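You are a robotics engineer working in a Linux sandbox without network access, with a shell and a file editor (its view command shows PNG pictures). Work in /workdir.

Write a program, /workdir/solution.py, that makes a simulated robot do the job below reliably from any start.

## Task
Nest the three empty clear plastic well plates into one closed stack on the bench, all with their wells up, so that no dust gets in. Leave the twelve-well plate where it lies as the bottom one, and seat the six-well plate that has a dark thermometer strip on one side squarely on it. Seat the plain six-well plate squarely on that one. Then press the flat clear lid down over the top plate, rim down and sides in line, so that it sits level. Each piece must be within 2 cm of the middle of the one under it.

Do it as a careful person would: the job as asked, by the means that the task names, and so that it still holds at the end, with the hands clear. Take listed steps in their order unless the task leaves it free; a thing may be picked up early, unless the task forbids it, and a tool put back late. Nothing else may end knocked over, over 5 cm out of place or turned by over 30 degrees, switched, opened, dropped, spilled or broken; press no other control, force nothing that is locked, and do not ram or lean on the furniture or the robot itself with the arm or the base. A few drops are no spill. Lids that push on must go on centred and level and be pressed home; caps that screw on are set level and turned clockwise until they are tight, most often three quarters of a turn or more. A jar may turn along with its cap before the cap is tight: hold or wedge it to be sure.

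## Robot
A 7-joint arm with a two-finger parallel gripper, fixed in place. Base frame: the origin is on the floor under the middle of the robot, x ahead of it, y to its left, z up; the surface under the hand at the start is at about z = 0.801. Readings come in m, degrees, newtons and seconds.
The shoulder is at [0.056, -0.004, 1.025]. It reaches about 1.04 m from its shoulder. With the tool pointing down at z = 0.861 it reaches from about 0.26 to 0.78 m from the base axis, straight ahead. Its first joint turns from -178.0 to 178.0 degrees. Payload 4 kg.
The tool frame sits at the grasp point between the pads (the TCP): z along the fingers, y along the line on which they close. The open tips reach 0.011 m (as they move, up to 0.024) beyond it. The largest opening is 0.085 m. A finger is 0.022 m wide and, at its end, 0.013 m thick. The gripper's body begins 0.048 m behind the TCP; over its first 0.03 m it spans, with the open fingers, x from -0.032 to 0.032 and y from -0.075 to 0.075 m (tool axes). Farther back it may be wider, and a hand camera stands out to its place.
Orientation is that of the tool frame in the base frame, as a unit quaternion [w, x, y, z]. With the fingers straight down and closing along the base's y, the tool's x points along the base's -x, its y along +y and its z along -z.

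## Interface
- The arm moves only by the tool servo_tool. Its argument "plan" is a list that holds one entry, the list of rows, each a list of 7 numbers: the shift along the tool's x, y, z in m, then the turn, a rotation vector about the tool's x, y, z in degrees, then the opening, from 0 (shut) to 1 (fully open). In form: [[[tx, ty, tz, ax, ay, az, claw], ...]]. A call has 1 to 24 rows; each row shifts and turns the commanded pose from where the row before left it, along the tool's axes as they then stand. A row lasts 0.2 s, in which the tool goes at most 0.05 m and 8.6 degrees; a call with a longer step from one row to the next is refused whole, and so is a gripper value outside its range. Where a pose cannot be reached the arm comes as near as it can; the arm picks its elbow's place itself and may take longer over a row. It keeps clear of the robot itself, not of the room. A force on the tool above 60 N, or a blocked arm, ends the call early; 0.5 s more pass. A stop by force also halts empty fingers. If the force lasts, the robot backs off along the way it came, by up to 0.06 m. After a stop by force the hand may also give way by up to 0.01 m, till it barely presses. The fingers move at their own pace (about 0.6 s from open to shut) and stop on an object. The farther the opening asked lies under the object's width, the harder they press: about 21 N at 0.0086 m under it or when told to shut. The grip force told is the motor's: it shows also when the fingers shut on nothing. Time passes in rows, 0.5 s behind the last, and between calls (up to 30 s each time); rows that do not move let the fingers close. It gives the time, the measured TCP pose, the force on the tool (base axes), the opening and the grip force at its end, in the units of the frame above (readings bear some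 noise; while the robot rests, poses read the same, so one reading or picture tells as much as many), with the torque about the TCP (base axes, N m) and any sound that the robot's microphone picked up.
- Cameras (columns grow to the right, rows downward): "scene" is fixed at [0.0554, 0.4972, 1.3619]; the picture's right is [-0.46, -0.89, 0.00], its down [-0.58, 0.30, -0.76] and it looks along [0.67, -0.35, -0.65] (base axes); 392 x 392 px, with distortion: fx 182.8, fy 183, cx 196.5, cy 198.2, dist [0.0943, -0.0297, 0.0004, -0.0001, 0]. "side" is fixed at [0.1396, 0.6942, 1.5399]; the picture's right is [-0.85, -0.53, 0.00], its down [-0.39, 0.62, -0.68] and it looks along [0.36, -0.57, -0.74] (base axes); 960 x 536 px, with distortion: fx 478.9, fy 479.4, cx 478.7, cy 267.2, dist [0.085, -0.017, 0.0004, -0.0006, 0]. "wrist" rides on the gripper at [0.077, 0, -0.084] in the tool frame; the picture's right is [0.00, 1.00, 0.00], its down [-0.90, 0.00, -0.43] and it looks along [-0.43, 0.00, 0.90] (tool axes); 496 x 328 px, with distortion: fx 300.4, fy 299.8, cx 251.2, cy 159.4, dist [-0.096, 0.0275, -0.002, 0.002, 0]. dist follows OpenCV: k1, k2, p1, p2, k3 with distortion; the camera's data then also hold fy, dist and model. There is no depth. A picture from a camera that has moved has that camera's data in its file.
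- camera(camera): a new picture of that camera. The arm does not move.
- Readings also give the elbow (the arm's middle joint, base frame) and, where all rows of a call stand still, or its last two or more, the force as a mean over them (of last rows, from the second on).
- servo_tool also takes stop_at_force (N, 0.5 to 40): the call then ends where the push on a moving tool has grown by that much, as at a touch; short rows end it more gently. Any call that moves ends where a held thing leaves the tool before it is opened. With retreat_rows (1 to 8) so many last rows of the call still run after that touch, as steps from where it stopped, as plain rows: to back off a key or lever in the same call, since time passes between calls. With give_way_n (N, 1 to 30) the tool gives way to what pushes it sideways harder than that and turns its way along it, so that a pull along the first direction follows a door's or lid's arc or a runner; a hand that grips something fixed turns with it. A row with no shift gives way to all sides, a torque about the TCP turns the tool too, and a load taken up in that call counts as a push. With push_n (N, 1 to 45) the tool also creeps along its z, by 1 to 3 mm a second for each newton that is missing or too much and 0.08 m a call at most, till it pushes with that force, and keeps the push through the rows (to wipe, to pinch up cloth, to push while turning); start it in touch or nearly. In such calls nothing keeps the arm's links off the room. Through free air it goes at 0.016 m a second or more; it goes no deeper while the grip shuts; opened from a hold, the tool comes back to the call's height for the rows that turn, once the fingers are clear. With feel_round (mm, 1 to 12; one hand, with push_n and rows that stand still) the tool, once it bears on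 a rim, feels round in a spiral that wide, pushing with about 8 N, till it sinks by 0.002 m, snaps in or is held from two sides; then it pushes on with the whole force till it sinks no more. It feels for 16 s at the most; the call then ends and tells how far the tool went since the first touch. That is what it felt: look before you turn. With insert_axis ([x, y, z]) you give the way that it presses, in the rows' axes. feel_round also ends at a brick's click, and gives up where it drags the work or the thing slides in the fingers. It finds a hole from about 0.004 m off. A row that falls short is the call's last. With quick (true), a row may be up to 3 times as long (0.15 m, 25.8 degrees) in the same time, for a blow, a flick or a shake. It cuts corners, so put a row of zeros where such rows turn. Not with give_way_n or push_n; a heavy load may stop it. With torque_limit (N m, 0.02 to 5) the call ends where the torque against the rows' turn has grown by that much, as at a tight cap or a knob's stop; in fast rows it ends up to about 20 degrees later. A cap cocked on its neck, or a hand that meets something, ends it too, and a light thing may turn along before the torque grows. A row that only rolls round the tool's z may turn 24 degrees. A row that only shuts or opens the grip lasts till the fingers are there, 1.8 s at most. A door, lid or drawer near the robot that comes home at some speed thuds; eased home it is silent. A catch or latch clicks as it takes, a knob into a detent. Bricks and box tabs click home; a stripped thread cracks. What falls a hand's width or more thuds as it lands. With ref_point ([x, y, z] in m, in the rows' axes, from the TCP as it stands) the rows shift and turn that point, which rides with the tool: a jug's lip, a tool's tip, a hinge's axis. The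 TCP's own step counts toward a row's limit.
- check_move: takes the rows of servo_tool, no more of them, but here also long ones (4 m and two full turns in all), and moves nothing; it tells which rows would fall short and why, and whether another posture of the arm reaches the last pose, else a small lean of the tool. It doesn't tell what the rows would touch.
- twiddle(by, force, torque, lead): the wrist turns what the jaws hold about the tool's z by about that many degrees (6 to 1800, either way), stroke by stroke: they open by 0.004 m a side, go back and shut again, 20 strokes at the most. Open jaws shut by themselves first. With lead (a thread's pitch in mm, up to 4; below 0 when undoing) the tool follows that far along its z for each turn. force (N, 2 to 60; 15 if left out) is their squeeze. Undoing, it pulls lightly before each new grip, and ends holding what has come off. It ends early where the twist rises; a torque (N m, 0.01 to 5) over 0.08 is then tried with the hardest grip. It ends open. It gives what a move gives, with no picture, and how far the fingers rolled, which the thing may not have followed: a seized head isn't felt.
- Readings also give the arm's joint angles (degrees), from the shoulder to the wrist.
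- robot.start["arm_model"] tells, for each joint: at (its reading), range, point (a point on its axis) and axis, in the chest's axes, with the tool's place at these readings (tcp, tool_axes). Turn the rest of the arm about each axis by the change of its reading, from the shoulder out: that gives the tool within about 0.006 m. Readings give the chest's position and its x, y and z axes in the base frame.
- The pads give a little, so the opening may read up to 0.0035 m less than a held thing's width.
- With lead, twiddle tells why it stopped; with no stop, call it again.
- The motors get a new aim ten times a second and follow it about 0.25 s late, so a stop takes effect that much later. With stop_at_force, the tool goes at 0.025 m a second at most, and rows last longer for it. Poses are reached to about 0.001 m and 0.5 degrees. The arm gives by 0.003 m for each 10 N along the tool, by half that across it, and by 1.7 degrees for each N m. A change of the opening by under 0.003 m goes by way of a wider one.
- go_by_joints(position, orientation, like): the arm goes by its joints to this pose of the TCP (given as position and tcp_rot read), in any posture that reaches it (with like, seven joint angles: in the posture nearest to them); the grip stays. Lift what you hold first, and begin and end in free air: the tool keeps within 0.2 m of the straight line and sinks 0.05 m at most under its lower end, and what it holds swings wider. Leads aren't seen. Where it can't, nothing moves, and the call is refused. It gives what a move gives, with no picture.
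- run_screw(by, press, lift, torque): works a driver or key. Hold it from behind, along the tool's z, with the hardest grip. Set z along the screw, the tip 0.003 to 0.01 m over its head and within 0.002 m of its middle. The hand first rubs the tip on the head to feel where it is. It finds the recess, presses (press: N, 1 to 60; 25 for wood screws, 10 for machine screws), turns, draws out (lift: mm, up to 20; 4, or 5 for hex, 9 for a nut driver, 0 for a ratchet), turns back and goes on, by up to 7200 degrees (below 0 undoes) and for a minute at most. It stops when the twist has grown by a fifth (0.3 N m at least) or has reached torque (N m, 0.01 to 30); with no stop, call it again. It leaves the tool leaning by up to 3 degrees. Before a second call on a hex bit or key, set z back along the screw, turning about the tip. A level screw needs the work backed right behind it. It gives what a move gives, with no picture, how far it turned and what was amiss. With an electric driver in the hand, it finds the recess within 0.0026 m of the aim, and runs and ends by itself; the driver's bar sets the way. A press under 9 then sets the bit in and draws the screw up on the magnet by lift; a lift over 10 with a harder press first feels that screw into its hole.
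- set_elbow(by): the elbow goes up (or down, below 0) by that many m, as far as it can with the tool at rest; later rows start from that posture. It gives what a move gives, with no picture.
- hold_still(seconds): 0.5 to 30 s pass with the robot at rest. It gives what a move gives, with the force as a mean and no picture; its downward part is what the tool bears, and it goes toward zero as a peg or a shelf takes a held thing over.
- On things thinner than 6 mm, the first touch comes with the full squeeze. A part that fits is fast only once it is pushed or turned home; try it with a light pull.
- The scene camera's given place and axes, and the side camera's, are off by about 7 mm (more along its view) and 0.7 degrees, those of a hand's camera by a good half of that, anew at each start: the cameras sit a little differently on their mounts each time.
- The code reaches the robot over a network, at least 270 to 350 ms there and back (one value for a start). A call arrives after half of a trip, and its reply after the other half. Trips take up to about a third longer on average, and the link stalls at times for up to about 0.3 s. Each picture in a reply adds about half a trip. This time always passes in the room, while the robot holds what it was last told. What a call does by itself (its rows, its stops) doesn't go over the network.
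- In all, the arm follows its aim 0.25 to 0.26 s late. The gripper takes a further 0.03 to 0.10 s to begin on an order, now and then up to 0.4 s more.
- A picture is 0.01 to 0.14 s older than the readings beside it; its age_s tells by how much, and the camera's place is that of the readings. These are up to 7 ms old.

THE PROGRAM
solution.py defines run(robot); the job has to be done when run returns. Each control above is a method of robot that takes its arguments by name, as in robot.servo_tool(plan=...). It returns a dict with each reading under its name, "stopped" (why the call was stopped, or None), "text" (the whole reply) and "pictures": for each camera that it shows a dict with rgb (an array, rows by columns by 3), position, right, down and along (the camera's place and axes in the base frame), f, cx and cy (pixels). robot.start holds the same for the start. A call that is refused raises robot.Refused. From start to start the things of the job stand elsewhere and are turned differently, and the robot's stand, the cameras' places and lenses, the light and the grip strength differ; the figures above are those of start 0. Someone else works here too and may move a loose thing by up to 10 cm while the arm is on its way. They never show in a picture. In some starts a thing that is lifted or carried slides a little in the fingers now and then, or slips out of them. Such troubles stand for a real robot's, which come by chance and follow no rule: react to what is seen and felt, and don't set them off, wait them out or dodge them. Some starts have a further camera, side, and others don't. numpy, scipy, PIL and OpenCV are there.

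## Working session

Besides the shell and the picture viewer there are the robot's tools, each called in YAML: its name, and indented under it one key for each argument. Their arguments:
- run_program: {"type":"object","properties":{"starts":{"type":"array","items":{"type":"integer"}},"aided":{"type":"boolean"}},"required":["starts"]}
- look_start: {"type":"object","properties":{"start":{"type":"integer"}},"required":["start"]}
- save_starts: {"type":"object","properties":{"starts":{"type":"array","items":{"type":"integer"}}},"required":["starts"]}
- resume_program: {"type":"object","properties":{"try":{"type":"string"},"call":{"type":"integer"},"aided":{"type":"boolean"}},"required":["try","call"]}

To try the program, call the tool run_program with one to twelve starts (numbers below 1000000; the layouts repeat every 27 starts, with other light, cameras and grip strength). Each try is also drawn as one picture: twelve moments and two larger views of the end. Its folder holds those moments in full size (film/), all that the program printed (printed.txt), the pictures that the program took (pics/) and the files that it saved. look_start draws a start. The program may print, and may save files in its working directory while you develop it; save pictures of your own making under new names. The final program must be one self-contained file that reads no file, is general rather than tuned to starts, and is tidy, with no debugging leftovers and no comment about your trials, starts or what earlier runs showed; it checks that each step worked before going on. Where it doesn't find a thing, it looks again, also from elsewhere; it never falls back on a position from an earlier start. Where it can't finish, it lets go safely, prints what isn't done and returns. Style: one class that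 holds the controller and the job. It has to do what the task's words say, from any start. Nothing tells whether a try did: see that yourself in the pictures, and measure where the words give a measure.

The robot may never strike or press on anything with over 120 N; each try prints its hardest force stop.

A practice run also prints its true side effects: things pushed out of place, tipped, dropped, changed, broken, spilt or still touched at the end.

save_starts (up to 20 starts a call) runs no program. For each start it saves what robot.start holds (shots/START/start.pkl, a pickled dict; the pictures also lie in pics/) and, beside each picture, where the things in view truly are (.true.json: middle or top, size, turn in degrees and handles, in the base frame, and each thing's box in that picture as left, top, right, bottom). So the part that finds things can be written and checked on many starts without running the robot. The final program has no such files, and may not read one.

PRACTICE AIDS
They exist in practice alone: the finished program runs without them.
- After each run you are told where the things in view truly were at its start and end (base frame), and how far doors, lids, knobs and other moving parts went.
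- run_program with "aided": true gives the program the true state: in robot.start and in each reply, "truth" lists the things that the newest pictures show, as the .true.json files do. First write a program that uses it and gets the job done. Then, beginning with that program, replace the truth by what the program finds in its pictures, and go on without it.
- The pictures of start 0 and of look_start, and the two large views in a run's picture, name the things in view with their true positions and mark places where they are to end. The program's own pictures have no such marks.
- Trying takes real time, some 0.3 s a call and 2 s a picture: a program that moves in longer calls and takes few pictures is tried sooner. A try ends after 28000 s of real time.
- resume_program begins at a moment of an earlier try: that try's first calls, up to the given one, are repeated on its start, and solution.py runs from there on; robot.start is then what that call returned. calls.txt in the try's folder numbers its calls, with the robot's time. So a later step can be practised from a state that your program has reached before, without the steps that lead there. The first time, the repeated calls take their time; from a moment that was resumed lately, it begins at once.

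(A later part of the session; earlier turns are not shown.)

```bash
cd /workdir; cat src/a_geometry.py src/b_vision.py
```

```text
"""Nest three clear well plates into one stack and close it with their lid.

Lengths are in m and poses are 4 x 4 matrices in the base frame. A part's frame lies in the
middle of its foot, with x along its long sides. The clear parts are seen with the wrist camera
by the thin bright lines of their moulded edges.
"""
from collections import deque
from contextlib import suppress
from itertools import cycle, islice
from operator import itemgetter
from types import SimpleNamespace

import cv2
import numpy as np
from numpy.linalg import inv, norm
from scipy.fft import fft2, ifft2
from scipy.ndimage import grey_opening
from scipy.spatial.transform import Rotation

BENCH = 0.800
PLATE_HEIGHT = 0.0203
NEST_RISE = 0.018           # from the foot of a plate to the foot of the one seated on it
LID_HEIGHT = 0.009
LID_HALF_WIDTH = 0.043
JAW = 0.085
OPEN_TIPS, SHUT_TIPS = 0.0116, 0.0242      # how far the fingertips reach beyond the tool's frame
REACH = 0.705               # from the shoulder, with the tool upright
NEAR = 0.55                 # from the shoulder; the hand may turn freely within it
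GRID, CELL = 384, 0.002     # the search grid on the bench
DOWN = np.diag([-1.0, 1.0, -1.0, 1.0])      # the tool's axes in the frame of the part under it
TITLES = {'twelve': 'twelve-well plate', 'strip': 'six-well plate with the strip',
          'plain': 'plain six-well plate', 'lid': 'lid'}
PLANE = (0, 1, 5)                           # the freedoms of a part that lies flat


def twist(v):
    """The pose made of a shift v[:3] and a rotation vector v[3:] in radians."""
    pose = np.eye(4)
    pose[:3, :3] = cv2.Rodrigues(np.array(v[3:], float))[0]
    pose[:3, 3] = v[:3]
    return pose


def shift(x=0.0, y=0.0, z=0.0):
    return twist([x, y, z, 0, 0, 0])


def turn(x=0.0, y=0.0, z=0.0):
    return twist([0, 0, 0, *np.radians([x, y, z])])


def parts_of(pose):
    """A pose's shift and its rotation vector in degrees."""
    return np.r_[pose[:3, 3], Rotation.from_matrix(pose[:3, :3]).as_rotvec(degrees=True)]


def heading(pose):
    return np.degrees(np.arctan2(-pose[0, 1], pose[1, 1]))


def tilt(pose):
    return np.degrees(np.arccos(min(1.0, abs(pose[2, 2]))))


def level(pose, z):
    """The pose laid flat at the height z."""
    return shift(pose[0, 3], pose[1, 3], z) @ turn(z=heading(pose))


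def apart(a, b):
    return norm(a[:2, 3] - b[:2, 3])


def wrap(angle, period=360):
    return (angle + period / 2) % period - period / 2


def carry(pose, points):
    return points @ pose[:3, :3].T + pose[:3, 3]


def overlap(a, b, gap=-0.01, height=np.inf):
    """Whether the foot of part a comes nearer to part b than the gap, below that height over the foot of b."""
    points = carry(inv(b) @ a, np.array([[x, y, 0] for x in span(0.064, 0.016) for y in span(0.042, 0.014)]))
    return bool(((abs(points[:, :2]) < [0.064 + gap, 0.042 + gap]).all(1) & (points[:, 2] < height)).any())


def span(reach, step):
    return np.arange(-reach, reach + step / 2, step)


# ---- the parts' edges: rows of point, tangent and outward normal (zero if seen from all sides) ----

def outline(half_x, half_y, z, sided):
    rows = []
    for axis, half, other in ((0, half_x, half_y), (1, half_y, half_x)):
        for along in np.linspace(0.004 - half, half - 0.004, int(half / 0.0015)):
            for sign in (-1, 1):
                point, tangent, normal = np.zeros((3, 3))
                point[[axis, 1 - axis, 2]] = along, sign * other, z
                tangent[axis], normal[1 - axis] = 1, sign * sided
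                rows.append(np.r_[point, tangent, normal])
    return np.array(rows)


def plate_edges(columns, rows, pitch, radius):
    edges = [outline(0.0633, 0.04215, 0.0006, True), outline(0.0633, 0.04215, 0.0122, True),
             outline(0.0613, 0.04015, 0.0197, False)]
    a = np.linspace(0, 2 * np.pi, int(2 * np.pi * radius / 0.003), endpoint=False)
    rim = np.c_[radius * np.cos(a), radius * np.sin(a), 0 * a + 0.0202, -np.sin(a), np.cos(a), np.zeros((len(a), 4))]
    for x in span((columns - 1) / 2, 1):
        edges += [rim + np.r_[x * pitch, y * pitch, np.zeros(7)] for y in span((rows - 1) / 2, 1)]
    return np.vstack(edges)


LID_SIDES = outline(0.0645, 0.0435, 0.004, True)
SIX_WELLS = plate_edges(3, 2, 0.03912, 0.018)
EDGES = {
    'twelve': plate_edges(4, 3, 0.02601, 0.01155),
    'strip': SIX_WELLS,
    'plain': SIX_WELLS,
    'lid': np.vstack([outline(0.0634, 0.0424, 0.0005, True), outline(0.0634, 0.0424, 0.0082, False),
                      outline(0.060, 0.039, 0.0094, False)]),
}


# ---- pictures ----

def sample(image, pixels):
    flat = pixels.reshape(-1, 2).astype(np.float32)
    padded = np.vstack([flat, np.zeros((-len(flat) % 256, 2), np.float32)]).reshape(-1, 256, 2)
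    values = cv2.remap(image, padded, None, cv2.INTER_LINEAR, borderMode=cv2.BORDER_CONSTANT)
    return values.reshape(-1, *image.shape[2:])[:len(flat)].reshape(*pixels.shape[:-1], *image.shape[2:])


def doubled(normals):
    """Directions as vectors of twice their angle, so that opposite ones agree."""
    x, y = normals[..., 0], normals[..., 1]
    return np.stack([x * x - y * y, 2 * x * y], -1)


def bright_lines(image):
    """The thin bright lines of a log-brightness image, as doubled normals of length up to 1."""
    soft, fine = (cv2.GaussianBlur(image, (0, 0), sigma) for sigma in (0.9, 0.6))
    xx, yy, xy = (cv2.Sobel(soft, cv2.CV_32F, *order, ksize=3) for order in ((2, 0), (0, 2), (1, 1)))
    angle = np.arctan2(-2 * xy, yy - xx) / 2
    normal = np.dstack([np.cos(angle), np.sin(angle)])
    pixels = np.dstack(np.indices(image.shape, np.float32)[::-1])
    beside = [cv2.remap(fine, pixels + side * normal, None, cv2.INTER_LINEAR, borderMode=cv2.BORDER_REPLICATE)
              for side in (-2, 2)]
    height = np.maximum(fine - np.maximum(*beside), 0)
    return doubled(normal) * (height ** 2 / (height ** 2 + 0.03 ** 2))[..., None]


def make_view(picture, mount_error):
    view = SimpleNamespace(focal=np.array([picture['f'], picture['fy']]), dist=picture['dist'],
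                           centre=np.array([picture['cx'], picture['cy']]))
    axes = Rotation.from_matrix(np.c_[picture['right'], picture['down'], picture['along']])
    view.pose = twist([*picture['position'], *axes.as_rotvec()]) @ twist(mount_error)
    grey = picture['rgb'].astype(np.float32).mean(2)
    log, box = np.log(grey + 20), np.ones((9, 9), np.uint8)
    fingers = cv2.morphologyEx(np.uint8(grey < 0.55 * np.percentile(grey, 75)), cv2.MORPH_OPEN, box)
    view.free = np.pad(np.float32(1 - cv2.dilate(fingers, box))[3:-3, 3:-3], 3)
    view.lines = bright_lines(log) * view.free[..., None]
    view.smooth = cv2.GaussianBlur(log, (0, 0), 0.6)
    view.paper = cv2.morphologyEx(cv2.medianBlur(view.smooth, 3), cv2.MORPH_CLOSE, box[:7, :7])     # without its print
    view.faint = 1 / (1 + ((view.paper - cv2.erode(view.smooth, box[:5, :5])) / 0.45) ** 4)         # away from print
    view.white = view.free * cv2.erode(np.uint8(view.paper > np.percentile(view.paper, 85) - 0.35), box[:5, :5])
    return view


def project(view, points, mount_error=(0,) * 6):
    local = carry(inv(view.pose @ twist(mount_error)), points)
    x, y = (np.clip(local[..., i] / np.maximum(local[..., 2], 1e-3), -1.3, 1.3) for i in (0, 1))
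    k1, k2, p1, p2 = view.dist[:4]
    r2 = x * x + y * y
    radial = 1 + k1 * r2 + k2 * r2 * r2
    bent = [x * radial + 2 * p1 * x * y + p2 * (r2 + 2 * x * x), y * radial + p1 * (r2 + 2 * y * y) + 2 * p2 * x * y]
    return np.stack(bent, -1) * view.focal + view.centre


# ---- fitting edges to pictures ----

def shown(view, edges, pose):
    """The edge points that face the camera, with their pixels and their normals in the picture."""
    ray = carry(inv(pose), view.pose[:3, 3]) - edges[:, :3]
    edges = edges[(edges[:, 6:] * ray).sum(1) >= 0.12 * norm(edges[:, 6:], axis=1) * norm(ray, axis=1)]
    pixels = project(view, carry(pose, edges[:, :3]))
    along = project(view, carry(pose, edges[:, :3] + 1e-3 * edges[:, 3:6])) - pixels
    along /= norm(along, axis=1, keepdims=True) + 1e-9
    return edges[:, :3], pixels, along[:, ::-1] * [-1, 1]


def score(view, edges, pose):
    """How well the picture's bright lines bear out the pose, from about 0 to 1."""
    _, pixels, normals = shown(view, edges, pose)
    seen = max(sample(view.free, pixels).sum(), 0.55 * len(pixels))
    return (sample(view.lines, pixels) * doubled(normals)).sum() / seen


def scan(view, edges, pose, changes, blur):
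    """The best pose on a grid of small changes, given as values for some of a twist's six entries."""
    grid = np.stack(np.meshgrid(*changes.values(), indexing='ij'), -1).reshape(-1, len(changes))
    every = max(1, len(edges) * len(grid) // 1500000) | 1
    points, pixels, normals = (a[::every] for a in shown(view, edges, pose))
    slopes = [(project(view, carry(pose @ twist(1e-4 * np.eye(6)[i]), points)) - pixels) / 1e-4 for i in changes]
    moved = np.float32(pixels) + np.tensordot(np.float32(grid), np.float32(slopes), 1)
    found = sample(cv2.GaussianBlur(view.lines, (0, 0), blur), moved).reshape(len(grid), -1)
    best = np.zeros(6)
    best[list(changes)] = grid[np.argmax(found @ np.float32(doubled(normals).ravel()))]
    return pose @ twist(best)


def match(view, edges, pose, reach):
    """For each edge point, the sub-pixel place of the bright line next to it, its normal and a weight."""
    points, pixels, normals = shown(view, edges, pose)
    offsets, rows = span(reach + 2, 0.25), np.arange(len(points))
    across = pixels[:, None] + offsets[:, None] * normals[:, None]
    along = (normals[:, ::-1] * [1, -1])[:, None]
    profile = sum(sample(view.smooth, across + side * along) for side in (-1.2, 0, 1.2)) / 3
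    profile = cv2.GaussianBlur(profile, (7, 1), 1.4, sigmaY=0.01)
    left, middle, right, offsets = profile[:, :-16], profile[:, 8:-8], profile[:, 16:], offsets[8:-8]
    peak, last = 2 * middle - left - right, len(offsets) - 2
    best = np.argmax(np.minimum(peak, 0.25) + 0.05 * peak - 0.03 * (offsets / reach) ** 2, 1)
    for _ in range(4):
        best = np.clip(best, 1, last)
        best += np.argmax([peak[rows, best + k] for k in (-1, 0, 1)], 0) - 1
    good = (best >= 1) & (best <= last)
    best = np.clip(best, 1, last)
    a, b, c = (peak[rows, best + k] for k in (-1, 0, 1))
    offset = offsets[best] + 0.125 * np.clip((a - c) / np.minimum(a - 2 * b + c, -1e-6), -1, 1)
    found = pixels + offset[:, None] * normals
    left, middle, right = left[rows, best], middle[rows, best], right[rows, best]
    height = middle - np.maximum(left, right)
    good &= (height > 0.012) & (sample(view.free, found) > 0.99)
    weights = np.clip(height / 0.05, 0, 1) / (1 + ((left - right) / 0.2) ** 2)
    return points[good], found[good], normals[good], weights[good]


def adjust(views, edges, poses, reach, sizes, apply):
    """One robust least-squares step. apply turns the unknowns, of these sizes, into a pose and a mount error."""
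    matches = [match(view, edges, pose, reach) for view, pose in zip(views, poses)]

    def misfit(unknowns):
        pose, mount_error = apply(unknowns)
        return np.concatenate([((project(view, carry(pose, points), mount_error) - found) * normals).sum(1)
                               for view, (points, found, normals, _) in zip(views, matches)])

    weights, step = np.concatenate([m[3] for m in matches]), np.zeros(len(sizes))
    misses = misfit(step)
    slopes = np.stack([(misfit(1e-5 * unit) - misses) / 1e-5 for unit in np.eye(len(sizes))], 1)
    for _ in range(6):
        trust = weights / (1 + ((misses + slopes @ step) / 0.5) ** 2)
        step = -np.linalg.solve(slopes.T @ (slopes * trust[:, None]) + np.diag(np.power(sizes, -2.0)),
                                slopes.T @ (trust * misses))
    return apply(step)


def refine(view, edges, pose, freedoms=range(6)):
    sizes = np.full(6, 1e-7)
    sizes[list(freedoms)] = np.repeat([0.01, 0.1], 3)[list(freedoms)]
    for reach in (2, 1.5, 1.25):
        pose, _ = adjust([view], edges, [pose], reach, sizes, lambda x: (pose @ twist(x), np.zeros(6)))
    return pose


def locate(view, edges, pose, reach=0.008, swing=0.08):
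    """The pose of a part that lies near the given one, in the same plane."""
    pose = scan(view, edges, pose, {0: span(reach, 0.001), 1: span(reach, 0.001), 5: span(swing, 0.02)}, 0.8)
    return refine(view, edges, pose, PLANE)


def locate_freely(view, edges, pose, reach=0.005, heights=span(0.006, 0.0015), lean=0.04):
    """The same for a part that may also lie higher, lower or tilted."""
    pose = scan(view, edges, pose, {0: span(reach, 0.001), 1: span(reach, 0.001), 2: heights,
                                    5: span(0.04, 0.02)}, 1.0)
    pose = scan(view, edges, pose, {0: span(0.001, 0.001), 1: span(0.001, 0.001), 2: span(0.0015, 0.0015),
                                    3: span(lean, 0.02), 4: span(lean, 0.02)}, 0.7)
    return refine(view, edges, pose)


def locate_askew(view, edges, pose):
    """The same for a part that may be well away from the given height and tilt."""
    moves = {0: span(0.008, 0.002), 1: span(0.008, 0.002), 2: span(0.012, 0.003), 5: span(0.06, 0.03)}
    trials = [scan(view, edges, pose @ turn(x, y), moves, 1.5) for x in span(8, 4) for y in span(24, 4)]
    trials = [refine(view, edges, trial) for trial in trials]
    return locate_freely(view, edges, max(trials, key=lambda trial: score(view, edges, trial)))


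# ---- searching a whole picture ----

def ground(view, pixels, z):
    """Where the pixels' rays meet the level z, as complex numbers x + iy."""
    rays = cv2.undistortPoints(((pixels - view.centre) / view.focal)[:, None], np.eye(3), np.array(view.dist))[:, 0]
    rays = np.c_[rays, np.ones(len(rays))] @ view.pose[:3, :3].T
    points = view.pose[:2, 3] + rays[:, :2] * (z - view.pose[2, 3]) / np.minimum(rays[:, 2:], -0.05)
    return points @ [1, 1j]


def spectrum(places, weights):
    """The Fourier transform of weights dropped at these places on the search grid."""
    grid = np.zeros((GRID, GRID), np.complex64)
    np.add.at(grid, (np.rint(places.imag / CELL).astype(int) % GRID, np.rint(places.real / CELL).astype(int) % GRID),
              weights)
    return fft2(grid)


def line_votes(view, z, middle):
    """The picture's bright lines, laid on the level z."""
    field = view.lines * view.faint[..., None]
    rows, columns = np.nonzero(norm(field, axis=2) > 0.03)
    rows, columns = np.r_[rows, 0], np.r_[columns, 0]
    values, pixels = field[rows, columns] @ [1, 1j], np.c_[columns, rows]
    angle = np.angle(values) / 2
    places = ground(view, pixels, z)
    along = ground(view, pixels + np.c_[-np.sin(angle), np.cos(angle)], z) - places
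    weights = abs(values) * abs(along) / CELL * np.exp(2j * np.angle(1j * along))
    weights[abs(places - middle) > CELL * GRID / 2 - 0.03] = 0
    return spectrum(places - middle, weights)


def paper_at(view, points):
    """The brightness of the white bench at these points, and NaN where something else is seen."""
    pixels = project(view, points)
    return np.where(sample(view.white, pixels) > 0.99, sample(view.paper, pixels), np.nan)


def tint_votes(view, z, places):
    """The faint steps in the bench's brightness on the search grid, pointing to their lighter side."""
    paper = cv2.GaussianBlur(paper_at(view, np.dstack([places.real, places.imag, np.full(places.shape, z)])), (3, 3), 0)
    x, y = (np.roll(paper, -3, axis) - np.roll(paper, 3, axis) for axis in (1, 0))
    step = np.fft.ifftshift(np.nan_to_num(x + 1j * y))
    return fft2(np.complex64(step * abs(step) / (abs(step) ** 2 + 0.03 ** 2) * (abs(step) < 0.2)))


def tint(view, pose):
    """How far the bench is evenly a little darker inside the lid's outline than outside it, from 0 to 1."""
    rings = [LID_SIDES[:, :3] + outwards * LID_SIDES[:, 6:] for outwards in (0.008, -0.008, -0.02)]
    outside, inside, deeper = paper_at(view, carry(pose, np.array(rings)))
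    step = outside - inside
    signs = np.clip((step - abs(deeper - inside)) / 0.05, 0, 1) * (step < 0.2)
    return np.nansum(signs) / max(np.isfinite(step).sum(), 0.8 * len(step))


def likeness(view, name, pose):
    """The score of a pose, leaning on what tells this kind of part from the others."""
    edges = EDGES[name]
    if name == 'lid':
        return score(view, edges, pose) + 0.7 * tint(view, pose) - 0.16
    overall = score(view, edges, pose)
    return min(overall, 1.5 * score(view, edges[edges[:, 2] > 0.02], pose))


def spot(view, name, z, avoid=()):
    """Search a picture for one kind of part standing at the height z; gives (likeness, pose) pairs, best first."""
    edges = EDGES[name]
    top = edges[norm(edges[:, 6:], axis=1) == 0]
    middle = ground(view, view.centre[None] + [0, 40], z)[0]
    steps = (np.arange(GRID) - GRID // 2) * CELL
    places, found = middle + steps + 1j * steps[:, None], []
    frequency = np.hypot(*np.meshgrid(*[np.fft.fftfreq(GRID)] * 2))
    narrow, broad = (np.float32(np.exp(-2 * (np.pi * sigma * frequency) ** 2)) for sigma in (0.9, 4))
    cues = [(top, top[:, 3:5] @ [1j, -1], 2, line_votes(view, z + top[:, 2].mean(), middle) * (narrow - broad))]
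    if name == 'lid':
        cues.append((LID_SIDES, LID_SIDES[:, 6:8] @ [1, 1j], 1, 0.3 * tint_votes(view, z + 0.004, places)))
    best, best_yaw = np.zeros((2, GRID, GRID))
    for yaw in range(0, 180, 4):
        spin = np.exp(1j * np.radians(yaw))
        product = sum(seen * spectrum(points[:, :2] @ [1, 1j] * spin, (normals * spin) ** order / len(points)).conj()
                      for points, normals, order, seen in cues)
        response = np.fft.fftshift(ifft2(product).real)
        best_yaw[response > best] = yaw
        best = np.maximum(best, response)
    for pose in avoid:
        best[abs(places - complex(*pose[:2, 3])) < 0.065] = 0
    for _ in range(3):
        if best.max() < 0.05:
            break
        near = abs(places - places.flat[best.argmax()]) < 0.075
        rivals, trials = best * near, []
        while len(trials) < 6 and rivals.max() > 0.6 * best.max():
            place, yaw = places.flat[rivals.argmax()], best_yaw.flat[rivals.argmax()]
            rivals[abs(places - place) < 0.012] = 0
            rough = shift(place.real, place.imag, z) @ turn(z=yaw)
            trials += [(likeness(view, name, pose), pose) for pose in (rough, locate(view, edges, rough, 0.007, 0.06))]
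        fit, pose = max(trials, key=itemgetter(0))
        if not any(overlap(pose, other) for other in [*avoid, *(item[1] for item in found if item[0] > fit)]):
            found.append((fit, pose))
        best[near] = 0
    return sorted(found, key=itemgetter(0), reverse=True)


def spot_freely(view, name, planes):
    """The same for a part that stands on or near any of these planes."""
    found = []
    for plane in planes:
        seen = SimpleNamespace(**{**vars(view), 'pose': inv(plane) @ view.pose})
        poses = [locate_freely(view, EDGES[name], plane @ pose) for _, pose in spot(seen, name, 0.0)[:2]]
        found += [(likeness(view, name, pose), pose) for pose in poses]
    return sorted(found, key=itemgetter(0), reverse=True)


def resting_planes(near):
    """How a part may have come to rest about a place: on top of something, or leaning on it."""
    middle = shift(*near[:2, 3], BENCH)
    return ([middle @ shift(z=z) for z in (0.005, 0.021, 0.039)]
            + [middle @ shift(z=0.055 * np.sin(np.radians(slope))) @ turn(z=way) @ turn(y=slope)
               for slope, step in ((10, 60), (21, 36)) for way in range(0, 360, step)])


def strip_signs(view, pose):
    """For each long side of a plate: how sharply it darkens at an end of the strip's place, and how well it is seen."""
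    signs, x, camera = [], span(0.040, 0.001), carry(inv(pose), view.pose[:3, 3])
    for side in (-1, 1):
        foot, band, head = (project(view, carry(pose, np.c_[x, 0 * x + side * 0.043, 0 * x + z]))
                            for z in (0.001, 0.0045, 0.008))
        along = (band[-1] - band[0]) / norm(band[-1] - band[0])
        height = abs((head - foot).mean(0) @ [along[1], -along[0]])
        shade = grey_opening(sample(view.smooth, band), 9)      # without the bright rims in front of it
        clear = (sample(view.free, band) > 0.9) & (shade < np.percentile(view.smooth, 80) + 0.12)
        middle, steps = abs(x) < 0.0195, []
        for end in (-1, 1):
            inside, outside = (abs(end * x - place) < 0.003 for place in (0.0175, 0.0265))
            if clear[middle].mean() > 0.75 and clear[outside].all():
                steps.append(np.median(shade[outside]) - max(np.median(shade[middle]), np.median(shade[inside])))
        facing = side * camera[1] > 0.043                       # through the plate, the strip is much fainter
        sight = np.clip(3 * (height - 0.7), 0, 4) if facing else np.clip(0.4 * (height - 3.2), 0, 0.8)
        signs.append((min(max([0, *steps]), 0.4), sight * len(steps) / 2))
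    return np.array(signs)


def calibrate(views, edges, pose):
    """The error of the camera's given place on the hand, from several views of one plate on the bench."""
    poses = [locate_freely(view, edges, locate(view, edges, pose, 0.012), heights=span(0.009, 0.0015), lean=0.02)
             for view in views]
    mount_error = np.zeros(6)
    for reach in (1.5, 1.5, 1.25):
        pose, change = adjust(views, edges, poses, reach, np.repeat([0.004, 0.008, 0.1, 0.0005, 0.005, 1], [3, 3, 2, 1, 2, 1]),
                              lambda x: (pose @ twist(x[6:]), x[:6]))
        for view in views:
            view.pose = view.pose @ twist(change)
        poses, mount_error = [pose] * len(views), mount_error + change
    return mount_error, pose
```

```bash
cd /workdir; cat src/c_motion.py src/d_find.py
```

```text
class Stacker:
    """The arm's controller and the job."""

    def __init__(self, robot):
        self.robot = robot
        self.now = robot.start
        self.aim = self.tool()
        self.opening = JAW
        self.shoulder = (np.array(self.now['chest position']) + self.now['arm_model']['point'][1])[:2]
        self.mount = inv(self.aim) @ make_view(robot.start['pictures']['wrist'], np.zeros(6)).pose
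        self.mount_error = np.zeros(6)
        self.views = deque(maxlen=12)
        self.stations = cycle(self.survey_spots())
        self.hints = []             # (likeness, name, pose) from wide views, not yet looked at closely
        self.place = {}             # the last known pose of each part
        self.plain_darkness = 0.2   # how much of a strip the six-well plate taken for the plain one has shown
        self.stack = ['twelve']
        self.held, self.grasp = None, None      # the part in the hand, and its pose in the tool's frame
        self.upset = None           # a part that may not lie flat after a mishap
        self.corners = cycle((0, 180))          # the corner of the stack at which a plate is hooked in

    # ---- moving ----

    def tool(self):
        """The measured pose of the tool."""
        w, x, y, z = self.now['tcp_rot']
        return twist([*self.now['position'], *Rotation.from_quat([x, y, z, w]).as_rotvec()])

    def force(self):
        return np.array(self.now.get('mean force', self.now['wrist_force']))

    def follow(self, poses, rest=0, **options):
        """Take the tool through the poses, one row each. Tells whether it met a force stop."""
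        poses = list(poses)
        poses += [poses[-1] if poses else self.aim] * rest
        for first in range(0, len(poses), 24):
            rows = []
            for pose in poses[first:first + 24]:
                rows.append([*parts_of(inv(self.aim) @ pose).tolist(), self.opening / JAW])
                self.aim = pose
            self.now = self.robot.servo_tool(plan=[rows], **options)
            stop = self.now['stopped']
            miss = parts_of(inv(self.aim) @ self.tool())
            short = (norm(miss[:3]) > 0.015 or norm(miss[3:]) > 3) and norm(self.force()) < 4
            if stop or short or 'push_n' in options:
                self.aim = self.tool()
            if stop and ('left the tool' in stop or 'stop_at_force' not in options):
                raise RuntimeError(f'the move was stopped: {stop}')
            if stop:
                return True
            if short and 'push_n' not in options:
                print('SHORT', miss, self.now['joint angles'])  #D
                raise RuntimeError('the arm fell short of a pose')
        return False

    def move(self, goal, step=0.04, swing=8.0, rest=0, **options):
        """Go straight to the goal, by at most step and swing (degrees) in a row."""
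        way = parts_of(inv(self.aim) @ goal)
        count = int(max(norm(way[:3]) / step, norm(way[3:]) / swing)) + 1
        way[3:] = np.radians(way[3:])
        return self.follow([self.aim @ twist(way * i / count) for i in range(1, count + 1)], rest, **options)

    def rise(self, by, **options):
        return self.move(shift(z=by) @ self.aim, **options)

    def approach(self, goal, tolerance=0.001):
        """Go gently to a pose close to things, and nudge the tool until it is measured there."""
        if self.move(goal, step=0.01, swing=4, rest=2, stop_at_force=4):
            raise RuntimeError('the hand met something on its way')
        for _ in range(6):
            miss = parts_of(inv(self.tool()) @ goal)
            if norm(miss[:2]) < tolerance and abs(miss[2]) < 0.001 and norm(miss[3:]) < 0.3:
                return
            self.move(self.aim @ twist([*0.6 * miss[:3], *np.radians(0.5 * miss[3:])]), rest=2)

    def set_jaws(self, opening):
        self.opening = opening
        self.follow([], rest=2)

    def press(self, newtons, poses=(), rest=5):
        """Push straight down with this force while going through the poses."""
        self.follow(poses, rest, push_n=newtons, insert_axis=(-self.aim[2, :3]).tolist())
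        self.aim = shift(z=-0.0003 * self.force()[2]) @ self.aim

    def polar(self, pose):
        """A tool pose as radius and bearing from the shoulder, height, wrist roll and lean."""
        x, y = pose[:2, 3] - self.shoulder
        bearing, yaw = np.degrees(np.arctan2(y, x)), heading(pose)
        lean = parts_of(DOWN @ turn(z=-yaw) @ pose)[3:]
        return np.array([np.hypot(x, y), bearing, pose[2, 3], wrap(yaw - bearing + 180), *lean])

    def from_polar(self, radius, bearing, z, roll, *lean):
        above = shift(*self.shoulder) @ turn(z=bearing) @ shift(radius, 0, z)
        return above @ turn(z=roll - 180) @ DOWN @ turn(*lean)

    def roll(self):
        """The wrist's roll, counted on as its joint does; at 0 the camera stands out away from the robot."""
        joint = self.now['joint angles'][6]
        return joint + wrap(self.polar(self.aim)[3] - joint)

    def travel(self, goal, height=0.91):
        """Go to the goal in a line above the things on the bench; the camera swings outwards only near the robot."""
        start, end = self.polar(self.aim), self.polar(goal)
        start[3] = self.roll()
        if abs(end[3]) > 172 and end[3] * start[3] < 0:
            end[3] -= np.sign(end[3]) * 360
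        stops = np.array([start, end])
        if apart(self.aim, goal) > 0.03 or abs(end[3] - start[3]) > 10:
            way = np.linspace(start, end, 5)
            line = np.linspace(*(complex(*(pose[:2, 3] - self.shoulder)) for pose in (self.aim, goal)), 5)
            way[:, 0], way[:, 1] = np.clip(abs(line), 0.27, max(REACH - 0.015, end[0] * (tilt(goal) > 3))), np.angle(line, True)
            way[:, 2] = np.linspace(max(start[2], height), max(end[2], height), 5)
            if abs(end[3] - start[3]) > 10 and abs(np.linspace(start[3], end[3])).min() < 85:
                if way[:, 0].min() > NEAR:
                    way[2, 0] = NEAR
                inner = np.flatnonzero(way[:, 0] <= NEAR)
                way = np.insert(way, inner[0], way[inner[0]], axis=0)
                way[:, 3] = np.interp(range(6), [inner[0], inner[-1] + 1], [start[3], end[3]])
            stops = np.vstack([start, way, end])
        radius, bearing = stops[:, 0], np.radians(stops[:, 1])
        stops[:, :4] = np.c_[radius * np.cos(bearing), radius * np.sin(bearing), stops[:, 2], stops[:, 1] + stops[:, 3] - 180]
        poses = []
        for a, b in zip(stops, stops[1:]):
            count = int(np.ceil(max(norm((b - a)[:3]) / 0.045, (abs(b - a)[3] + norm((b - a)[4:])) / 8.2) - 1e-3))
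            poses += [shift(*self.shoulder) @ shift(*v[:3]) @ turn(z=v[3]) @ DOWN @ turn(*v[4:])
                      for v in np.linspace(a, b, count + 1)[1:]]
        self.follow(poses, rest=2)
        if abs(self.now['joint angles'][2]) > 40:
            self.now = self.robot.set_elbow(by=0.4)
        if self.now['joint angles'][5] < 15: print('   WRIST', self.now['time'], self.now['joint angles'])  #D

    def take_posture(self):
        """Turn the shoulder towards the hand if it faces away, where the joints would soon meet their limits."""
        bearing, joints = self.polar(self.aim)[1], self.now['joint angles']
        if abs(joints[0] - bearing) < 75 and joints[5] > 0:
            return
        roll = np.clip(self.roll(), -150, 150)
        self.travel(self.from_polar(0.32, bearing, 1.14, roll, 0, 0, 0))     # here the upper arm stands upright
        with suppress(self.robot.Refused):
            self.now = self.robot.go_by_joints(position=self.now['position'], orientation=self.now['tcp_rot'],
                                               like=[bearing, 5, 0, 90, 0, 85, roll])
        print('   POSTURE', self.now['joint angles'])  #D
        self.aim = self.tool()

    def radius(self, pose):
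        return norm(pose[:2, 3] - self.shoulder)

    def facing(self, part):
        """The part's pose or its half turn, whichever suits the wrist and keeps the camera clear of far things."""
        roll = self.polar(part @ DOWN)[3]
        rolls = np.array([roll, wrap(roll + 180)])
        unfit = abs(rolls) < 85 if self.radius(part) > NEAR else abs(rolls) > 160
        return part @ turn(z=180 * np.argmin(abs(rolls - self.roll()) + 1000 * unfit))

    # ---- finding ----

    def view(self):
        self.views.append(make_view(self.robot.camera(camera='wrist')['pictures']['wrist'], self.mount_error))
        return self.views[-1]

    def survey_spots(self):
        """Three different rounds over all of the bench that the arm can reach, as radius, bearing and height."""
        for offset, farther, lower in ((0, 0, 0), (0.5, 0.05, 0.03), (-0.25, -0.05, 0.02)):
            for bearing in np.arange(55, -60, -27) + 27 * offset:
                yield 0.39 + farther, bearing, 1.03 - lower
            for bearing in np.arange(-64, 70, 18) + 18 * offset:
                yield 0.64 + farther, bearing, 0.965 - lower

    def wide_view(self, radius, bearing, z):
        """Look at a spot on the bench from above and from the robot's side."""
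        near = np.clip(radius - 0.02, 0.33, 0.59)
        lean = 20 - np.degrees(np.arctan2(radius - near + 0.075, z + 0.08 - BENCH))
        self.travel(self.from_polar(near, bearing, z, np.copysign(168, self.roll()), 0, lean, 0))
        return self.view()

    def height_of(self, name):
        return BENCH + NEST_RISE * (self.stack.index(name) if name in self.stack else 0)

    def others(self, name):
        """The places that other parts take up; for a stacked plate, those of the parts away from the stack."""
        poses = [pose for other, pose in self.place.items() if other not in (name, self.held)]
        return [pose for pose in poses if name not in self.stack or not overlap(pose, self.place.get(name, np.eye(4)))]

    def sightings(self, view, name, near):
        """Where a view shows such a part, as (likeness, pose) pairs, best first."""
        z = self.height_of(name)
        if not self.mount_error.any():
            found = spot_freely(view, name, [shift(z=z + error) for error in span(0.007, 0.007)])
            return [(fit, level(pose, z)) for fit, pose in found]
        found = spot(view, name, z, self.others(name))
        upset = name == self.upset and apart(near, self.place.get(name, near)) < 0.2
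        for planes in ([near], resting_planes(near)):
            if upset and not (found and found[0][0] > 0.5):
                found += [item for item in spot_freely(view, name, planes) if self.may_rest(name, item[1])]
                found.sort(key=itemgetter(0), reverse=True)
        return found

    def may_rest(self, name, pose):
        """Whether a loose part can lie so, rather than it being a sight of one of the others."""
        clash = any(overlap(pose, other, height=np.inf if name == 'lid' else 0.005) for other in self.others(name))
        return not clash and carry(pose, EDGES[name][:, :3])[:, 2].min() > BENCH - 0.005

    def take_hints(self, view, wanted):
        """Note what a wide view shows of the wanted part and of those not yet seen."""
        names = [name for name in TITLES if name == wanted or name not in self.place]
        if 'strip' in names and 'plain' in names:
            names.remove('plain')
        for name in names:
            for fit, pose in spot(view, name, self.height_of(name), self.others(name)):
                if fit > 0.2 and self.radius(pose) < 0.88:
                    self.hints.append((fit, name, pose))
        plates = [pose for fit, name, pose in self.hints if name != 'lid' and fit > 0.35]
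        self.hints = [hint for hint in self.hints if hint[1] != 'lid' or all(apart(hint[2], p) > 0.04 for p in plates)]

    def best_hints(self, name, least):
        while True:
            hints = [hint for hint in self.hints if EDGES[hint[1]] is EDGES[name] and hint[0] > least
                     and abs(hint[2][2, 3] - self.height_of(name)) < 0.005]
            if not hints:
                return
            pose = max(hints, key=itemgetter(0))[2]
            self.hints = [hint for hint in self.hints if EDGES[hint[1]] is not EDGES[name] or apart(hint[2], pose) > 0.03]
            yield pose

    def seen_about(self, name, pose):
        """Where a wide view of a place shows such a part."""
        view = self.wide_view(*self.polar(pose @ DOWN)[:2], 1.0)
        return [seen for fit, seen in self.sightings(view, name, pose)[:2] if fit > 0.27 and apart(seen, pose) < 0.25]

    def guesses(self, name):
        """Where a part may be: where it was last seen, near there, or anywhere on the bench."""
        if name in self.place:
            yield self.place[name]
            yield from self.seen_about(name, self.place[name])
        if self.held and self.pinching():
            self.let_go()
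            self.find(name)
            raise RuntimeError('the plate had to be set down to look for the stack')
        for count, station in enumerate(islice(self.stations, 39)):
            yield from self.best_hints(name, 0.3)
            for faint in self.best_hints(name, 0.2) if count >= 13 else ():
                yield from self.seen_about(name, faint)
            self.take_hints(self.wide_view(*station), name)

    def look_over(self, pose, aside=(0, 0)):
        """A close view of a part; one that is out of reach is seen from the robot's side."""
        goal = level(pose, pose[2, 3]) @ shift(*aside, 0.085) @ DOWN
        radius, bearing, z, roll = self.polar(goal)[:4]
        if radius > REACH + 0.02:
            roll = np.copysign(165, self.roll())
        self.travel(self.from_polar(min(radius, REACH - 0.01), bearing, z, roll, 0, 0, 0))
        return self.view()

    def known(self, name, pose):
        return name in self.place and apart(pose, self.place[name]) < 0.02

    def inspect(self, name, guess):
        """The pose of such a part at or near the guess, measured from right over it, or None."""
        misses = 0
        for _ in range(5):
            guess = self.facing(guess)
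            found = self.sightings(self.look_over(guess, (-0.03 * misses, 0)), name, guess)
            print('   inspect', name, *['%.2f %s t%.0f' % (f, xy(p), tilt(p)) for f, p in found[:1]])  #D
            if not found or found[0][0] < (0.22 if name in self.stack and self.known(name, found[0][1]) else 0.38):
                if misses or not found or found[0][0] < 0.18:
                    return None
                misses += 1
                continue
            rivals = [pose for fit, pose in found if fit > 0.8 * found[0][0] and not overlap(pose, found[0][1])]
            pose = min([found[0][1], *rivals], key=lambda pose: apart(pose, guess))
            pose = pose @ turn(z=180 * (pose[:2, 0] @ guess[:2, 0] < 0))
            if apart(pose, guess) < 0.02 and abs(wrap(heading(pose) - heading(guess))) < 10:
                return pose
            guess = pose
        return None

    def strip_darkness(self, pose):
        """How plainly a six-well plate shows the strip on a long side: up to 0.4, and 0.15 with a side unseen."""
        def signs_in(view):
            seen = locate(view, SIX_WELLS, pose, 0.003, 0.02)
            return strip_signs(view, seen) if likeness(view, 'strip', seen) > 0.28 else np.zeros((2, 2))

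        signs = np.array([[[0.15, 0.3]] * 2, *map(signs_in, self.views)])
        for aside in (0.08, -0.08, 0.12, -0.12):
            darkness, sight = np.average(signs[..., 0], 0, signs[..., 1], returned=True)
            print('   strip', darkness, sight)  #D
            if darkness.max() > 0.3 or (darkness[int(aside > 0)] < 0.1 and sight[int(aside > 0)] > 2):
                continue
            goal = self.polar(pose @ shift(0, aside, 0.09) @ DOWN)
            goal[0] = min(goal[0], max(self.radius(pose) - 0.01, NEAR), REACH - 0.015)
            if abs(aside) > 0.1:
                self.wide_view(*goal[:2], 0.97)
            else:
                self.travel(self.from_polar(*goal))
                self.view()
            signs = np.vstack([signs, [signs_in(self.views[-1])]])
        return np.average(signs[..., 0], 0, signs[..., 1]).max()

    def bears_strip(self, pose):
        """Whether a six-well plate is the one with the strip; if not, it is noted as the plain one."""
        last_view, over = self.views[-1], self.aim
        darkness = self.strip_darkness(pose)
        if darkness > np.clip(self.plain_darkness + 0.06, 0.11, 0.25):
            if self.views[-1] is not last_view:
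                self.travel(over)
                self.view()
            return True
        if 'plain' in self.place and self.plain_darkness > darkness + 0.06:
            self.hints.append((1.0, 'strip', self.place['plain']))
        self.place['plain'], self.plain_darkness = pose, darkness
        return False

    def find(self, name):
        for guess in self.guesses(name):
            pose = self.inspect(name, guess)
            if pose is None:
                continue
            self.hints = [hint for hint in self.hints if not overlap(hint[2], pose)]
            unsure = name == 'strip' and name not in self.stack and pose[2, 3] < BENCH + 0.002
            if unsure and not self.known(name, pose) and not self.bears_strip(pose):
                continue
            self.place[name] = pose
            if name in self.stack:
                self.place.update({member: level(pose, self.height_of(member)) for member in self.stack})
            return pose
        raise LookupError(f'the {TITLES[name]} was not found')

    def calibrate(self, name):
        """Learn how the camera sits on the hand from four views of a plate."""
        pose, views = self.find(name), []
        radius, bearing = self.polar(pose @ DOWN)[:2]
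        side = 1 if self.roll() > 0 else -1
        for roll, x, y, z in ((-15, 0, 0, 0.89), (45, 0.02, -0.04, 0.91), (105, 0, 0.04, 0.93), (165, 0, 0, 0.89)):
            self.travel(self.from_polar(radius, bearing, z, side * roll, 0, 0, 0) @ shift(x, y), height=0.89)
            views.append(self.view())
        error, pose = calibrate(views, EDGES[name], pose)
        print('   cal', error[:3] * 1e3, np.degrees(error[3:]), np.array([score(view, EDGES[name], pose) for view in views]))  #D
        if min(score(view, EDGES[name], pose) for view in views) < 0.35:
            raise RuntimeError(f'the views of the {TITLES[name]} do not agree')
        self.mount_error, self.place[name] = error, pose
        self.views.clear()
```

```bash
cd /workdir; cat src/e_plates.py src/f_lid.py src/g_job.py
```

```text
    # ---- handling ----

    def measure_grasp(self, view):
        """Bring the held part's pose in the hand up to date."""
        tool, edges = view.pose @ inv(self.mount @ twist(self.mount_error)), EDGES[self.held]
        pose = locate_freely(view, edges, tool @ self.grasp)
        if score(view, edges, pose) < 0.5:
            pose = max(pose, locate_askew(view, edges, tool @ self.grasp), key=lambda pose: score(view, edges, pose))
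        print('   grasp %.2f' % score(view, edges, pose), parts_of(DOWN @ inv(tool) @ pose) * [1e3, 1e3, 1e3, 1, 1, 1])  #D
        if score(view, edges, pose) < 0.36:
            raise RuntimeError(f'the {TITLES[self.held]} is not where it should be in the hand')
        self.grasp = inv(tool) @ pose
        if tilt(self.grasp) > 10:
            raise RuntimeError(f'the {TITLES[self.held]} has tipped in the hand')

    def slide(self, name, pose, way, distance):
        """Slide a part over the bench, with the shut fingertips on its top."""
        top = pose @ shift(z=LID_HEIGHT if name == 'lid' else PLATE_HEIGHT)
        radius, bearing, z = self.polar(top @ DOWN)[:3]
        lean = np.degrees(np.arcsin(max(radius - REACH + 0.02, 0) / 0.3))
        self.opening = 0.0
        self.travel(self.from_polar(radius, bearing, z + 0.03, np.copysign(168, self.roll()), 0, -lean, 0)
                    @ shift(z=-SHUT_TIPS), height=0.88)
        if not self.rise(BENCH - 0.035 - pose[2, 3], step=0.003, stop_at_force=2):
            raise RuntimeError(f'the fingers did not meet the {TITLES[name]}')
        self.press(4)
        steps = [shift(*way * length / norm(way)) for length in np.arange(0, distance, 0.005)]
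        self.press(4, [step @ self.aim for step in steps], rest=0)
        self.log('slid')  #D
        self.place[name] = level(steps[-1] @ pose, BENCH)
        self.rise(0.03, step=0.01)
        self.opening = JAW

    def find_in_reach(self, name):
        """Find a part; draw it closer if it lies too far off, and the lid away from what is in the hand's way."""
        for _ in range(5):
            pose, stack = self.find(name), self.place['twelve']
            beyond = self.radius(pose) - REACH
            if beyond > 0:
                goal = stack[:2, 3] if name == 'lid' else self.shoulder
                self.slide(name, pose, goal - pose[:2, 3], min(1.3 * beyond + 0.045, 0.115))
            elif name == 'lid' and tilt(pose) > 4:
                self.slide(name, pose, pose[:2, 2], 0.06)
            elif name == 'lid' and overlap(pose @ turn(z=90), stack, 0.018):
                self.slide(name, pose, (pose - stack)[:2, 3], 0.06)
            else:
                return pose
        raise RuntimeError(f'the {TITLES[name]} does not lie where it can be picked up')

    def take_plate(self, name, pose):
        """Pinch the wall between the plate's two middle wells."""
        self.set_jaws(0.026)
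        self.approach(pose @ shift(z=0.052) @ DOWN)
        if self.move(self.aim @ shift(z=0.021), step=0.005, stop_at_force=4):
            raise RuntimeError('the fingers did not go into the wells')
        self.set_jaws(0.0155)
        self.set_jaws(0.0)
        if not self.pinching():
            raise RuntimeError('the fingers missed the plate')
        self.held, self.grasp = name, inv(self.tool()) @ pose
        print('   pinch %.2f' % (self.grasp[2, 3] * 1e3))  #D
        self.measure_grasp(self.view())

    def bring_out(self, name):
        """Draw the held plate towards the robot, out from under anything that overhangs it, and lift it."""
        radius, bearing, z, *turns = self.polar(self.aim)
        goal = self.from_polar(radius - np.clip(radius - 0.6, 0, 0.035), bearing, z + 0.0015, *turns)
        if not any(overlap(goal @ self.grasp, other, 0.008) for other in self.others(name)):
            self.move(goal, step=0.005, stop_at_force=2.5)
            self.place[name] = shift(z=-0.0015) @ self.aim @ self.grasp
        self.rise(0.008, step=0.004)
        if radius > self.radius(self.place['twelve']) + 0.1:
            self.travel(self.from_polar(radius - 0.11, bearing, 0.91, turns[0], 0, 0, 0))

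    def pinching(self):
        return 0.009 < self.now['gripper_width'] < 0.017

    def seat_plate(self):
        """Hook one corner of the held plate's skirt over the stack and lay the plate down, first its long side
        and then all of it. A brisk pull keeps the hook snug meanwhile."""
        def tipped(roll, pitch, x, y, z=0.0):
            corner = shift(0.062, 0.041, PLATE_HEIGHT - NEST_RISE)
            plate = base @ shift(x, y, NEST_RISE + z) @ corner @ turn(-roll, pitch) @ inv(corner)
            return plate @ inv(self.grasp @ swap)

        hooked = (3, 1.7, 0.003, 0.003)
        laying = ((3, 1.7, 0.0012, 0.0012), (3, 1.7, -0.0005, -0.0005), (3, 0, -0.004, -0.001), (0, 0, -0.0045, -0.0045))
        for slack in (0.001, 0.0012, 0.0017, 0.0022, 0.0028, 0.0028):
            swap = turn(z=next(self.corners))
            base = self.find(self.stack[-1]) @ swap
            self.measure_grasp(self.views[-1])
            self.approach(tipped(*hooked, 0.006))
            offset, seated = self.aim @ inv(tipped(*hooked, 0.006)), tipped(0, 0, 0, 0)
            if not self.move(offset @ tipped(*hooked), step=0.003, rest=1, stop_at_force=4):
                self.follow([offset @ tipped(*stage) for stage in laying], rest=1)
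                self.press(5, rest=6)
                self.log('press', seated)  #D
                if -0.002 < self.tool()[2, 3] - seated[2, 3] < slack:
                    self.move(shift(*(seated - self.tool())[:2, 3]) @ self.aim, step=0.002)
                    self.place[self.held] = base @ swap @ shift(z=NEST_RISE)
                    return
            self.move(shift(z=0.015) @ seated, step=0.005)
        raise RuntimeError(f'the {TITLES[self.held]} did not drop into its seat')

    def release_plate(self):
        self.move(self.tool())
        self.held = None
        self.set_jaws(0.026)
        self.move(self.aim @ shift(z=-0.025), step=0.008)
        self.opening = JAW

    def check_seat(self, name):
        """See that a plate lies level and square in its seat on the stack."""
        self.set_jaws(JAW)
        view, under = self.look_over(self.place[name]), self.stack[-1]
        base = locate(view, EDGES[under], self.place[under], 0.006, 0.04)
        pose = locate_freely(view, EDGES[name], base @ shift(z=NEST_RISE))
        miss = parts_of(inv(base @ shift(z=NEST_RISE)) @ pose)
        print('   misfit %.2f %.2f' % (score(view, EDGES[under], base), score(view, EDGES[name], pose)), miss * [1e3, 1e3, 1e3, 1, 1, 1])  #D
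        self.place[under], self.place[name] = base, pose
        if score(view, EDGES[name], pose) < 0.36 or norm(miss[:2]) > 0.0015 or miss[2] > 0.0014 or norm(miss[3:]) > 0.7:
            raise RuntimeError(f'the {TITLES[name]} is not seated')
        self.place[name] = level(pose, base[2, 3] + NEST_RISE)

    def add_plate(self, name):
        self.take_plate(name, self.find_in_reach(name))
        self.bring_out(name)
        self.seat_plate()
        self.release_plate()
        self.check_seat(name)

    def take_lid(self, pose):
        """The lid is a hair wider than the open jaws: lay one finger against it and ease the other over its edge,
        with a corner of the pad first."""
        def tipped(roll, aside, z=0.0, pitch=14):
            corner = shift(-ahead * 0.011, side * (aside - JAW / 2), 0.003 + z) @ turn(side * roll) @ turn(y=-ahead * pitch)
            return pose @ corner @ shift(ahead * 0.011, side * JAW / 2, OPEN_TIPS) @ DOWN

        ahead, side = np.copysign(1, (pose[:2, 3] - self.shoulder) @ pose[:2, :2])
        corners = np.array([[ahead * 0.011, side * y, OPEN_TIPS] for y in (-JAW / 2, JAW / 2)])
        self.opening = JAW
        self.approach(tipped(4.5, -0.003, 0.010))
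        offset = self.aim @ inv(tipped(4.5, -0.003, 0.010))
        if self.move(offset @ tipped(4.5, -0.003), step=0.003, stop_at_force=4):
            raise RuntimeError('the finger did not go down beside the lid')
        self.follow([offset @ tipped(4.5, aside) for aside in np.linspace(-0.003, 0.002, 6)]
                    + [offset @ tipped(4.5 - 2.5 * t, 0.002 + 0.001 * t) for t in np.linspace(0, 1, 6)], rest=1)
        for _ in range(12):
            first, second = carry(self.tool(), corners)[:, 2] - pose[2, 3]
            if max(first, second) < 0.0028 or self.force()[2] > 28:
                break
            roll = side * np.clip(350 * (second - first), -0.8, 0.8)
            self.move(shift(z=-0.0015) @ self.aim @ turn(x=roll), rest=2)
        print('   tips %.1f %.1f F %.1f w %.1f' % (first * 1e3, second * 1e3, self.force()[2], self.now['gripper_width'] * 1e3))  #D
        lid = pose @ shift(y=(inv(pose) @ self.tool())[1, 3])
        self.move(lid @ shift(z=OPEN_TIPS + (0.002 if second < 0.0045 else 0.012)) @ DOWN, step=0.001, swing=2, rest=2)
        self.held, self.grasp = 'lid', inv(self.tool()) @ lid
        self.rise(0.018, step=0.004, rest=2)
        if not self.clasping():
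            raise RuntimeError('the lid did not come up with the fingers')

    def clasping(self):
        return self.now['gripper_width'] > JAW + 0.00055

    def bring_lid(self):
        """The clasp is a light one, so carry the lid just over the bench until it is near the stack."""
        way = (self.place['twelve'] - self.aim)[:2, 3]
        if norm(way) > 0.2:
            radius, bearing, z = self.polar(shift(*way * (1 - 0.18 / norm(way))) @ self.aim)[:3]
            self.move(self.from_polar(radius, bearing, z, self.roll(), 0, 0, 0), step=0.015, stop_at_force=3)
        if not self.clasping():
            raise RuntimeError('the lid slipped out of the fingers')

    def free_sides(self, top):
        """The end and the long side of the stack (0 to 3, from its x) that the hand has most room to work at."""
        away = (top[:2, 3] - self.shoulder) * (1 if self.radius(top) < 0.44 else -1)
        return 0 if away @ top[:2, 0] > 0 else 2, 1 if away @ top[:2, 1] > 0 else 3

    def lay_lid(self):
        """Rest the lid on the stack, jutting out at one corner, and roll the jaws until they are free of it."""
        top = self.find(self.stack[-1])
        if not self.clasping():
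            raise RuntimeError('the lid slipped out of the fingers')
        with suppress(RuntimeError):
            self.measure_grasp(self.views[-1])
        end, side = self.free_sides(top)
        lid = top @ shift(0.004 * (1 - end), 0.013 * (2 - side), PLATE_HEIGHT)
        upright, hinge = lid @ inv(self.grasp), lid @ turn(z=90 * side - 90) @ shift(0, -LID_HALF_WIDTH, 0.007)
        self.approach(shift(z=0.006) @ upright, 0.0007)
        if not self.rise(-0.014, step=0.0015, stop_at_force=2.5):
            raise RuntimeError('the lid did not come to rest on the stack')
        self.rise(-0.001, rest=2)
        self.log('on', upright)  #D
        start = self.aim
        rolled = [hinge @ shift(y=-0.002 * angle / 25) @ turn(x=-angle) @ inv(hinge) @ start for angle in range(2, 26)]
        if self.follow(rolled, stop_at_force=25):
            self.move(start, step=0.003, swing=2)
            raise RuntimeError('the lid stuck in the jaws')
        self.log('rolled')  #D
        self.move(self.aim @ shift(z=-0.02), step=0.003)
        self.move(hinge @ shift(y=0.012) @ inv(hinge) @ self.aim, step=0.004)
        self.rise(0.055)
        self.move(level(self.aim, self.aim[2, 3]) @ DOWN)
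        if self.clasping():
            raise RuntimeError('the lid stayed in the jaws')
        self.held, self.place['lid'] = None, lid

    def square_lid(self, top, side, room):
        """Push one side of the lid flush with the plate under it, with the flank of the shut fingers."""
        face = top @ turn(z=90 * side) @ shift((0.064, LID_HALF_WIDTH)[side % 2] + 0.011, 0, SHUT_TIPS)
        upright = inv(face) @ self.facing(face) @ DOWN
        self.opening = 0.0
        self.travel(face @ shift(room, 0, 0.045) @ upright, height=0.9)
        if self.move(face @ shift(room, 0, 0.005) @ upright, step=0.005, stop_at_force=2.5):
            raise RuntimeError('the fingers met something beside the stack')
        self.move(face @ shift(-0.002, 0, 0.013) @ upright, step=0.002, rest=1)     # rising, lest they pin the lid
        self.move(face @ shift(0.006, 0, 0.015) @ upright)
        self.rise(0.035)
        self.opening = JAW

    def press_top(self):
        """Press on the middle of the stack, hard if the lid is about to go home; gives the height above the plates."""
        top = self.find(self.stack[-1])
        self.opening = 0.0
        self.travel(self.facing(top) @ shift(z=0.068) @ DOWN)
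        if not self.rise(-0.029, step=0.003, stop_at_force=3):
            raise RuntimeError('the fingers did not meet the stack')
        for newtons, rows in ((6, 5), (20, 8)):
            self.press(newtons, rest=rows)
            proud = self.tool()[2, 3] - SHUT_TIPS - top[2, 3] - PLATE_HEIGHT
            print('   proud %.1f' % (proud * 1e3), self.now['text'][-300:] if 'click' in self.now['text'] else '')  #D
            if not 0.001 < proud < 0.0032:
                break
        self.move(shift(z=0.02) @ self.tool(), step=0.004)
        self.opening = JAW
        return proud

    def brush_top(self):
        """Brush outwards over the edges of the stack, so that a lid that leans on them falls flat."""
        middle = self.facing(self.place[self.stack[-1]]) @ shift(z=PLATE_HEIGHT + 0.0025 + SHUT_TIPS) @ DOWN
        self.opening = 0.0
        for x, y in ((0, 0.075), (0, -0.075), (0.095, 0), (-0.095, 0)):
            self.approach(middle)
            self.move(self.aim @ shift(x, y), step=0.005, stop_at_force=4)
            self.rise(0.02)
        self.opening = JAW

    def add_lid(self, name):
        near = self.upset and not self.held and name in self.place and apart(self.place[name], self.place['twelve']) < 0.15
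        if near and self.press_top() > 0.001:
            room, rounds = 0.04, (0, 2, 0, 2, 0)
        else:
            if near:
                self.brush_top()
            if not self.held:
                self.take_lid(self.find_in_reach(name))
                self.bring_lid()
            self.lay_lid()
            self.view(); self.told('lid', 'plain')  #D
            room, rounds = 0.024, (0, 2, 0, 2)
        for across in rounds:
            top = self.find(self.stack[-1])
            for side in reversed(self.free_sides(top)):
                self.square_lid(top, (side + across) % 4, room)
            proud = self.press_top()
            self.view(); self.told('lid', 'plain')  #D
            if proud < 0.001:
                raise RuntimeError('the lid is not on the stack')
            if proud < 0.0027:
                return
        raise LookupError('the lid lies on the stack but does not go down over the plate')

    # ---- the job ----

    def let_go(self):
        """Come to rest clear of everything, after setting down what the hand still holds."""
        self.aim, name = self.tool(), self.held
        if name and name != 'lid' and self.pinching():
            with suppress(RuntimeError, self.robot.Refused):
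                self.travel(self.facing(self.place[name]) @ shift(z=0.02) @ inv(self.grasp))
                self.rise(-0.04, step=0.003, stop_at_force=3)
        if name:
            self.place[name] = level(self.tool() @ self.grasp, BENCH)
        if self.opening < JAW and self.now['gripper_width'] > 0.005:
            self.release_plate()
        if not self.clasping():
            self.held = None
        self.rise(max(0.005, 0.9 - self.aim[2, 3]), step=0.015)
        self.opening = JAW

    def attempt(self, step, name):
        for _ in range(8):
            try:
                self.take_posture()
                return step(name)
            except (RuntimeError, self.robot.Refused) as trouble:
                print(f'Trying again: {trouble}.')
                print('   at', self.now['time'], xy(self.tool()), self.now['gripper_width']); self.view(); self.told('strip', 'plain', 'lid')  #D
                self.upset = name if name not in self.stack else None
                with suppress(RuntimeError, self.robot.Refused):
                    self.let_go()
        raise LookupError('too many tries failed')

    def work(self):
        try:
            self.attempt(self.calibrate, 'twelve')
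            for name in ('strip', 'plain', 'lid'):
                self.attempt(self.add_lid if name == 'lid' else self.add_plate, name)
                self.stack.append(name)
                self.upset = None
                print('== stacked', name, self.now['time'])  #D
            print('The stack is closed.')
        except (LookupError, RuntimeError, self.robot.Refused) as trouble:
            missing = ', '.join(TITLES[name] for name in TITLES if name not in self.stack)
            print(f'Not finished, since {trouble}. Not on the stack: {missing}.')
        with suppress(RuntimeError, self.robot.Refused):
            self.let_go()
            self.travel(self.from_polar(0.45, self.polar(self.aim)[1], 1.0, self.roll(), 0, 0, 0))
```

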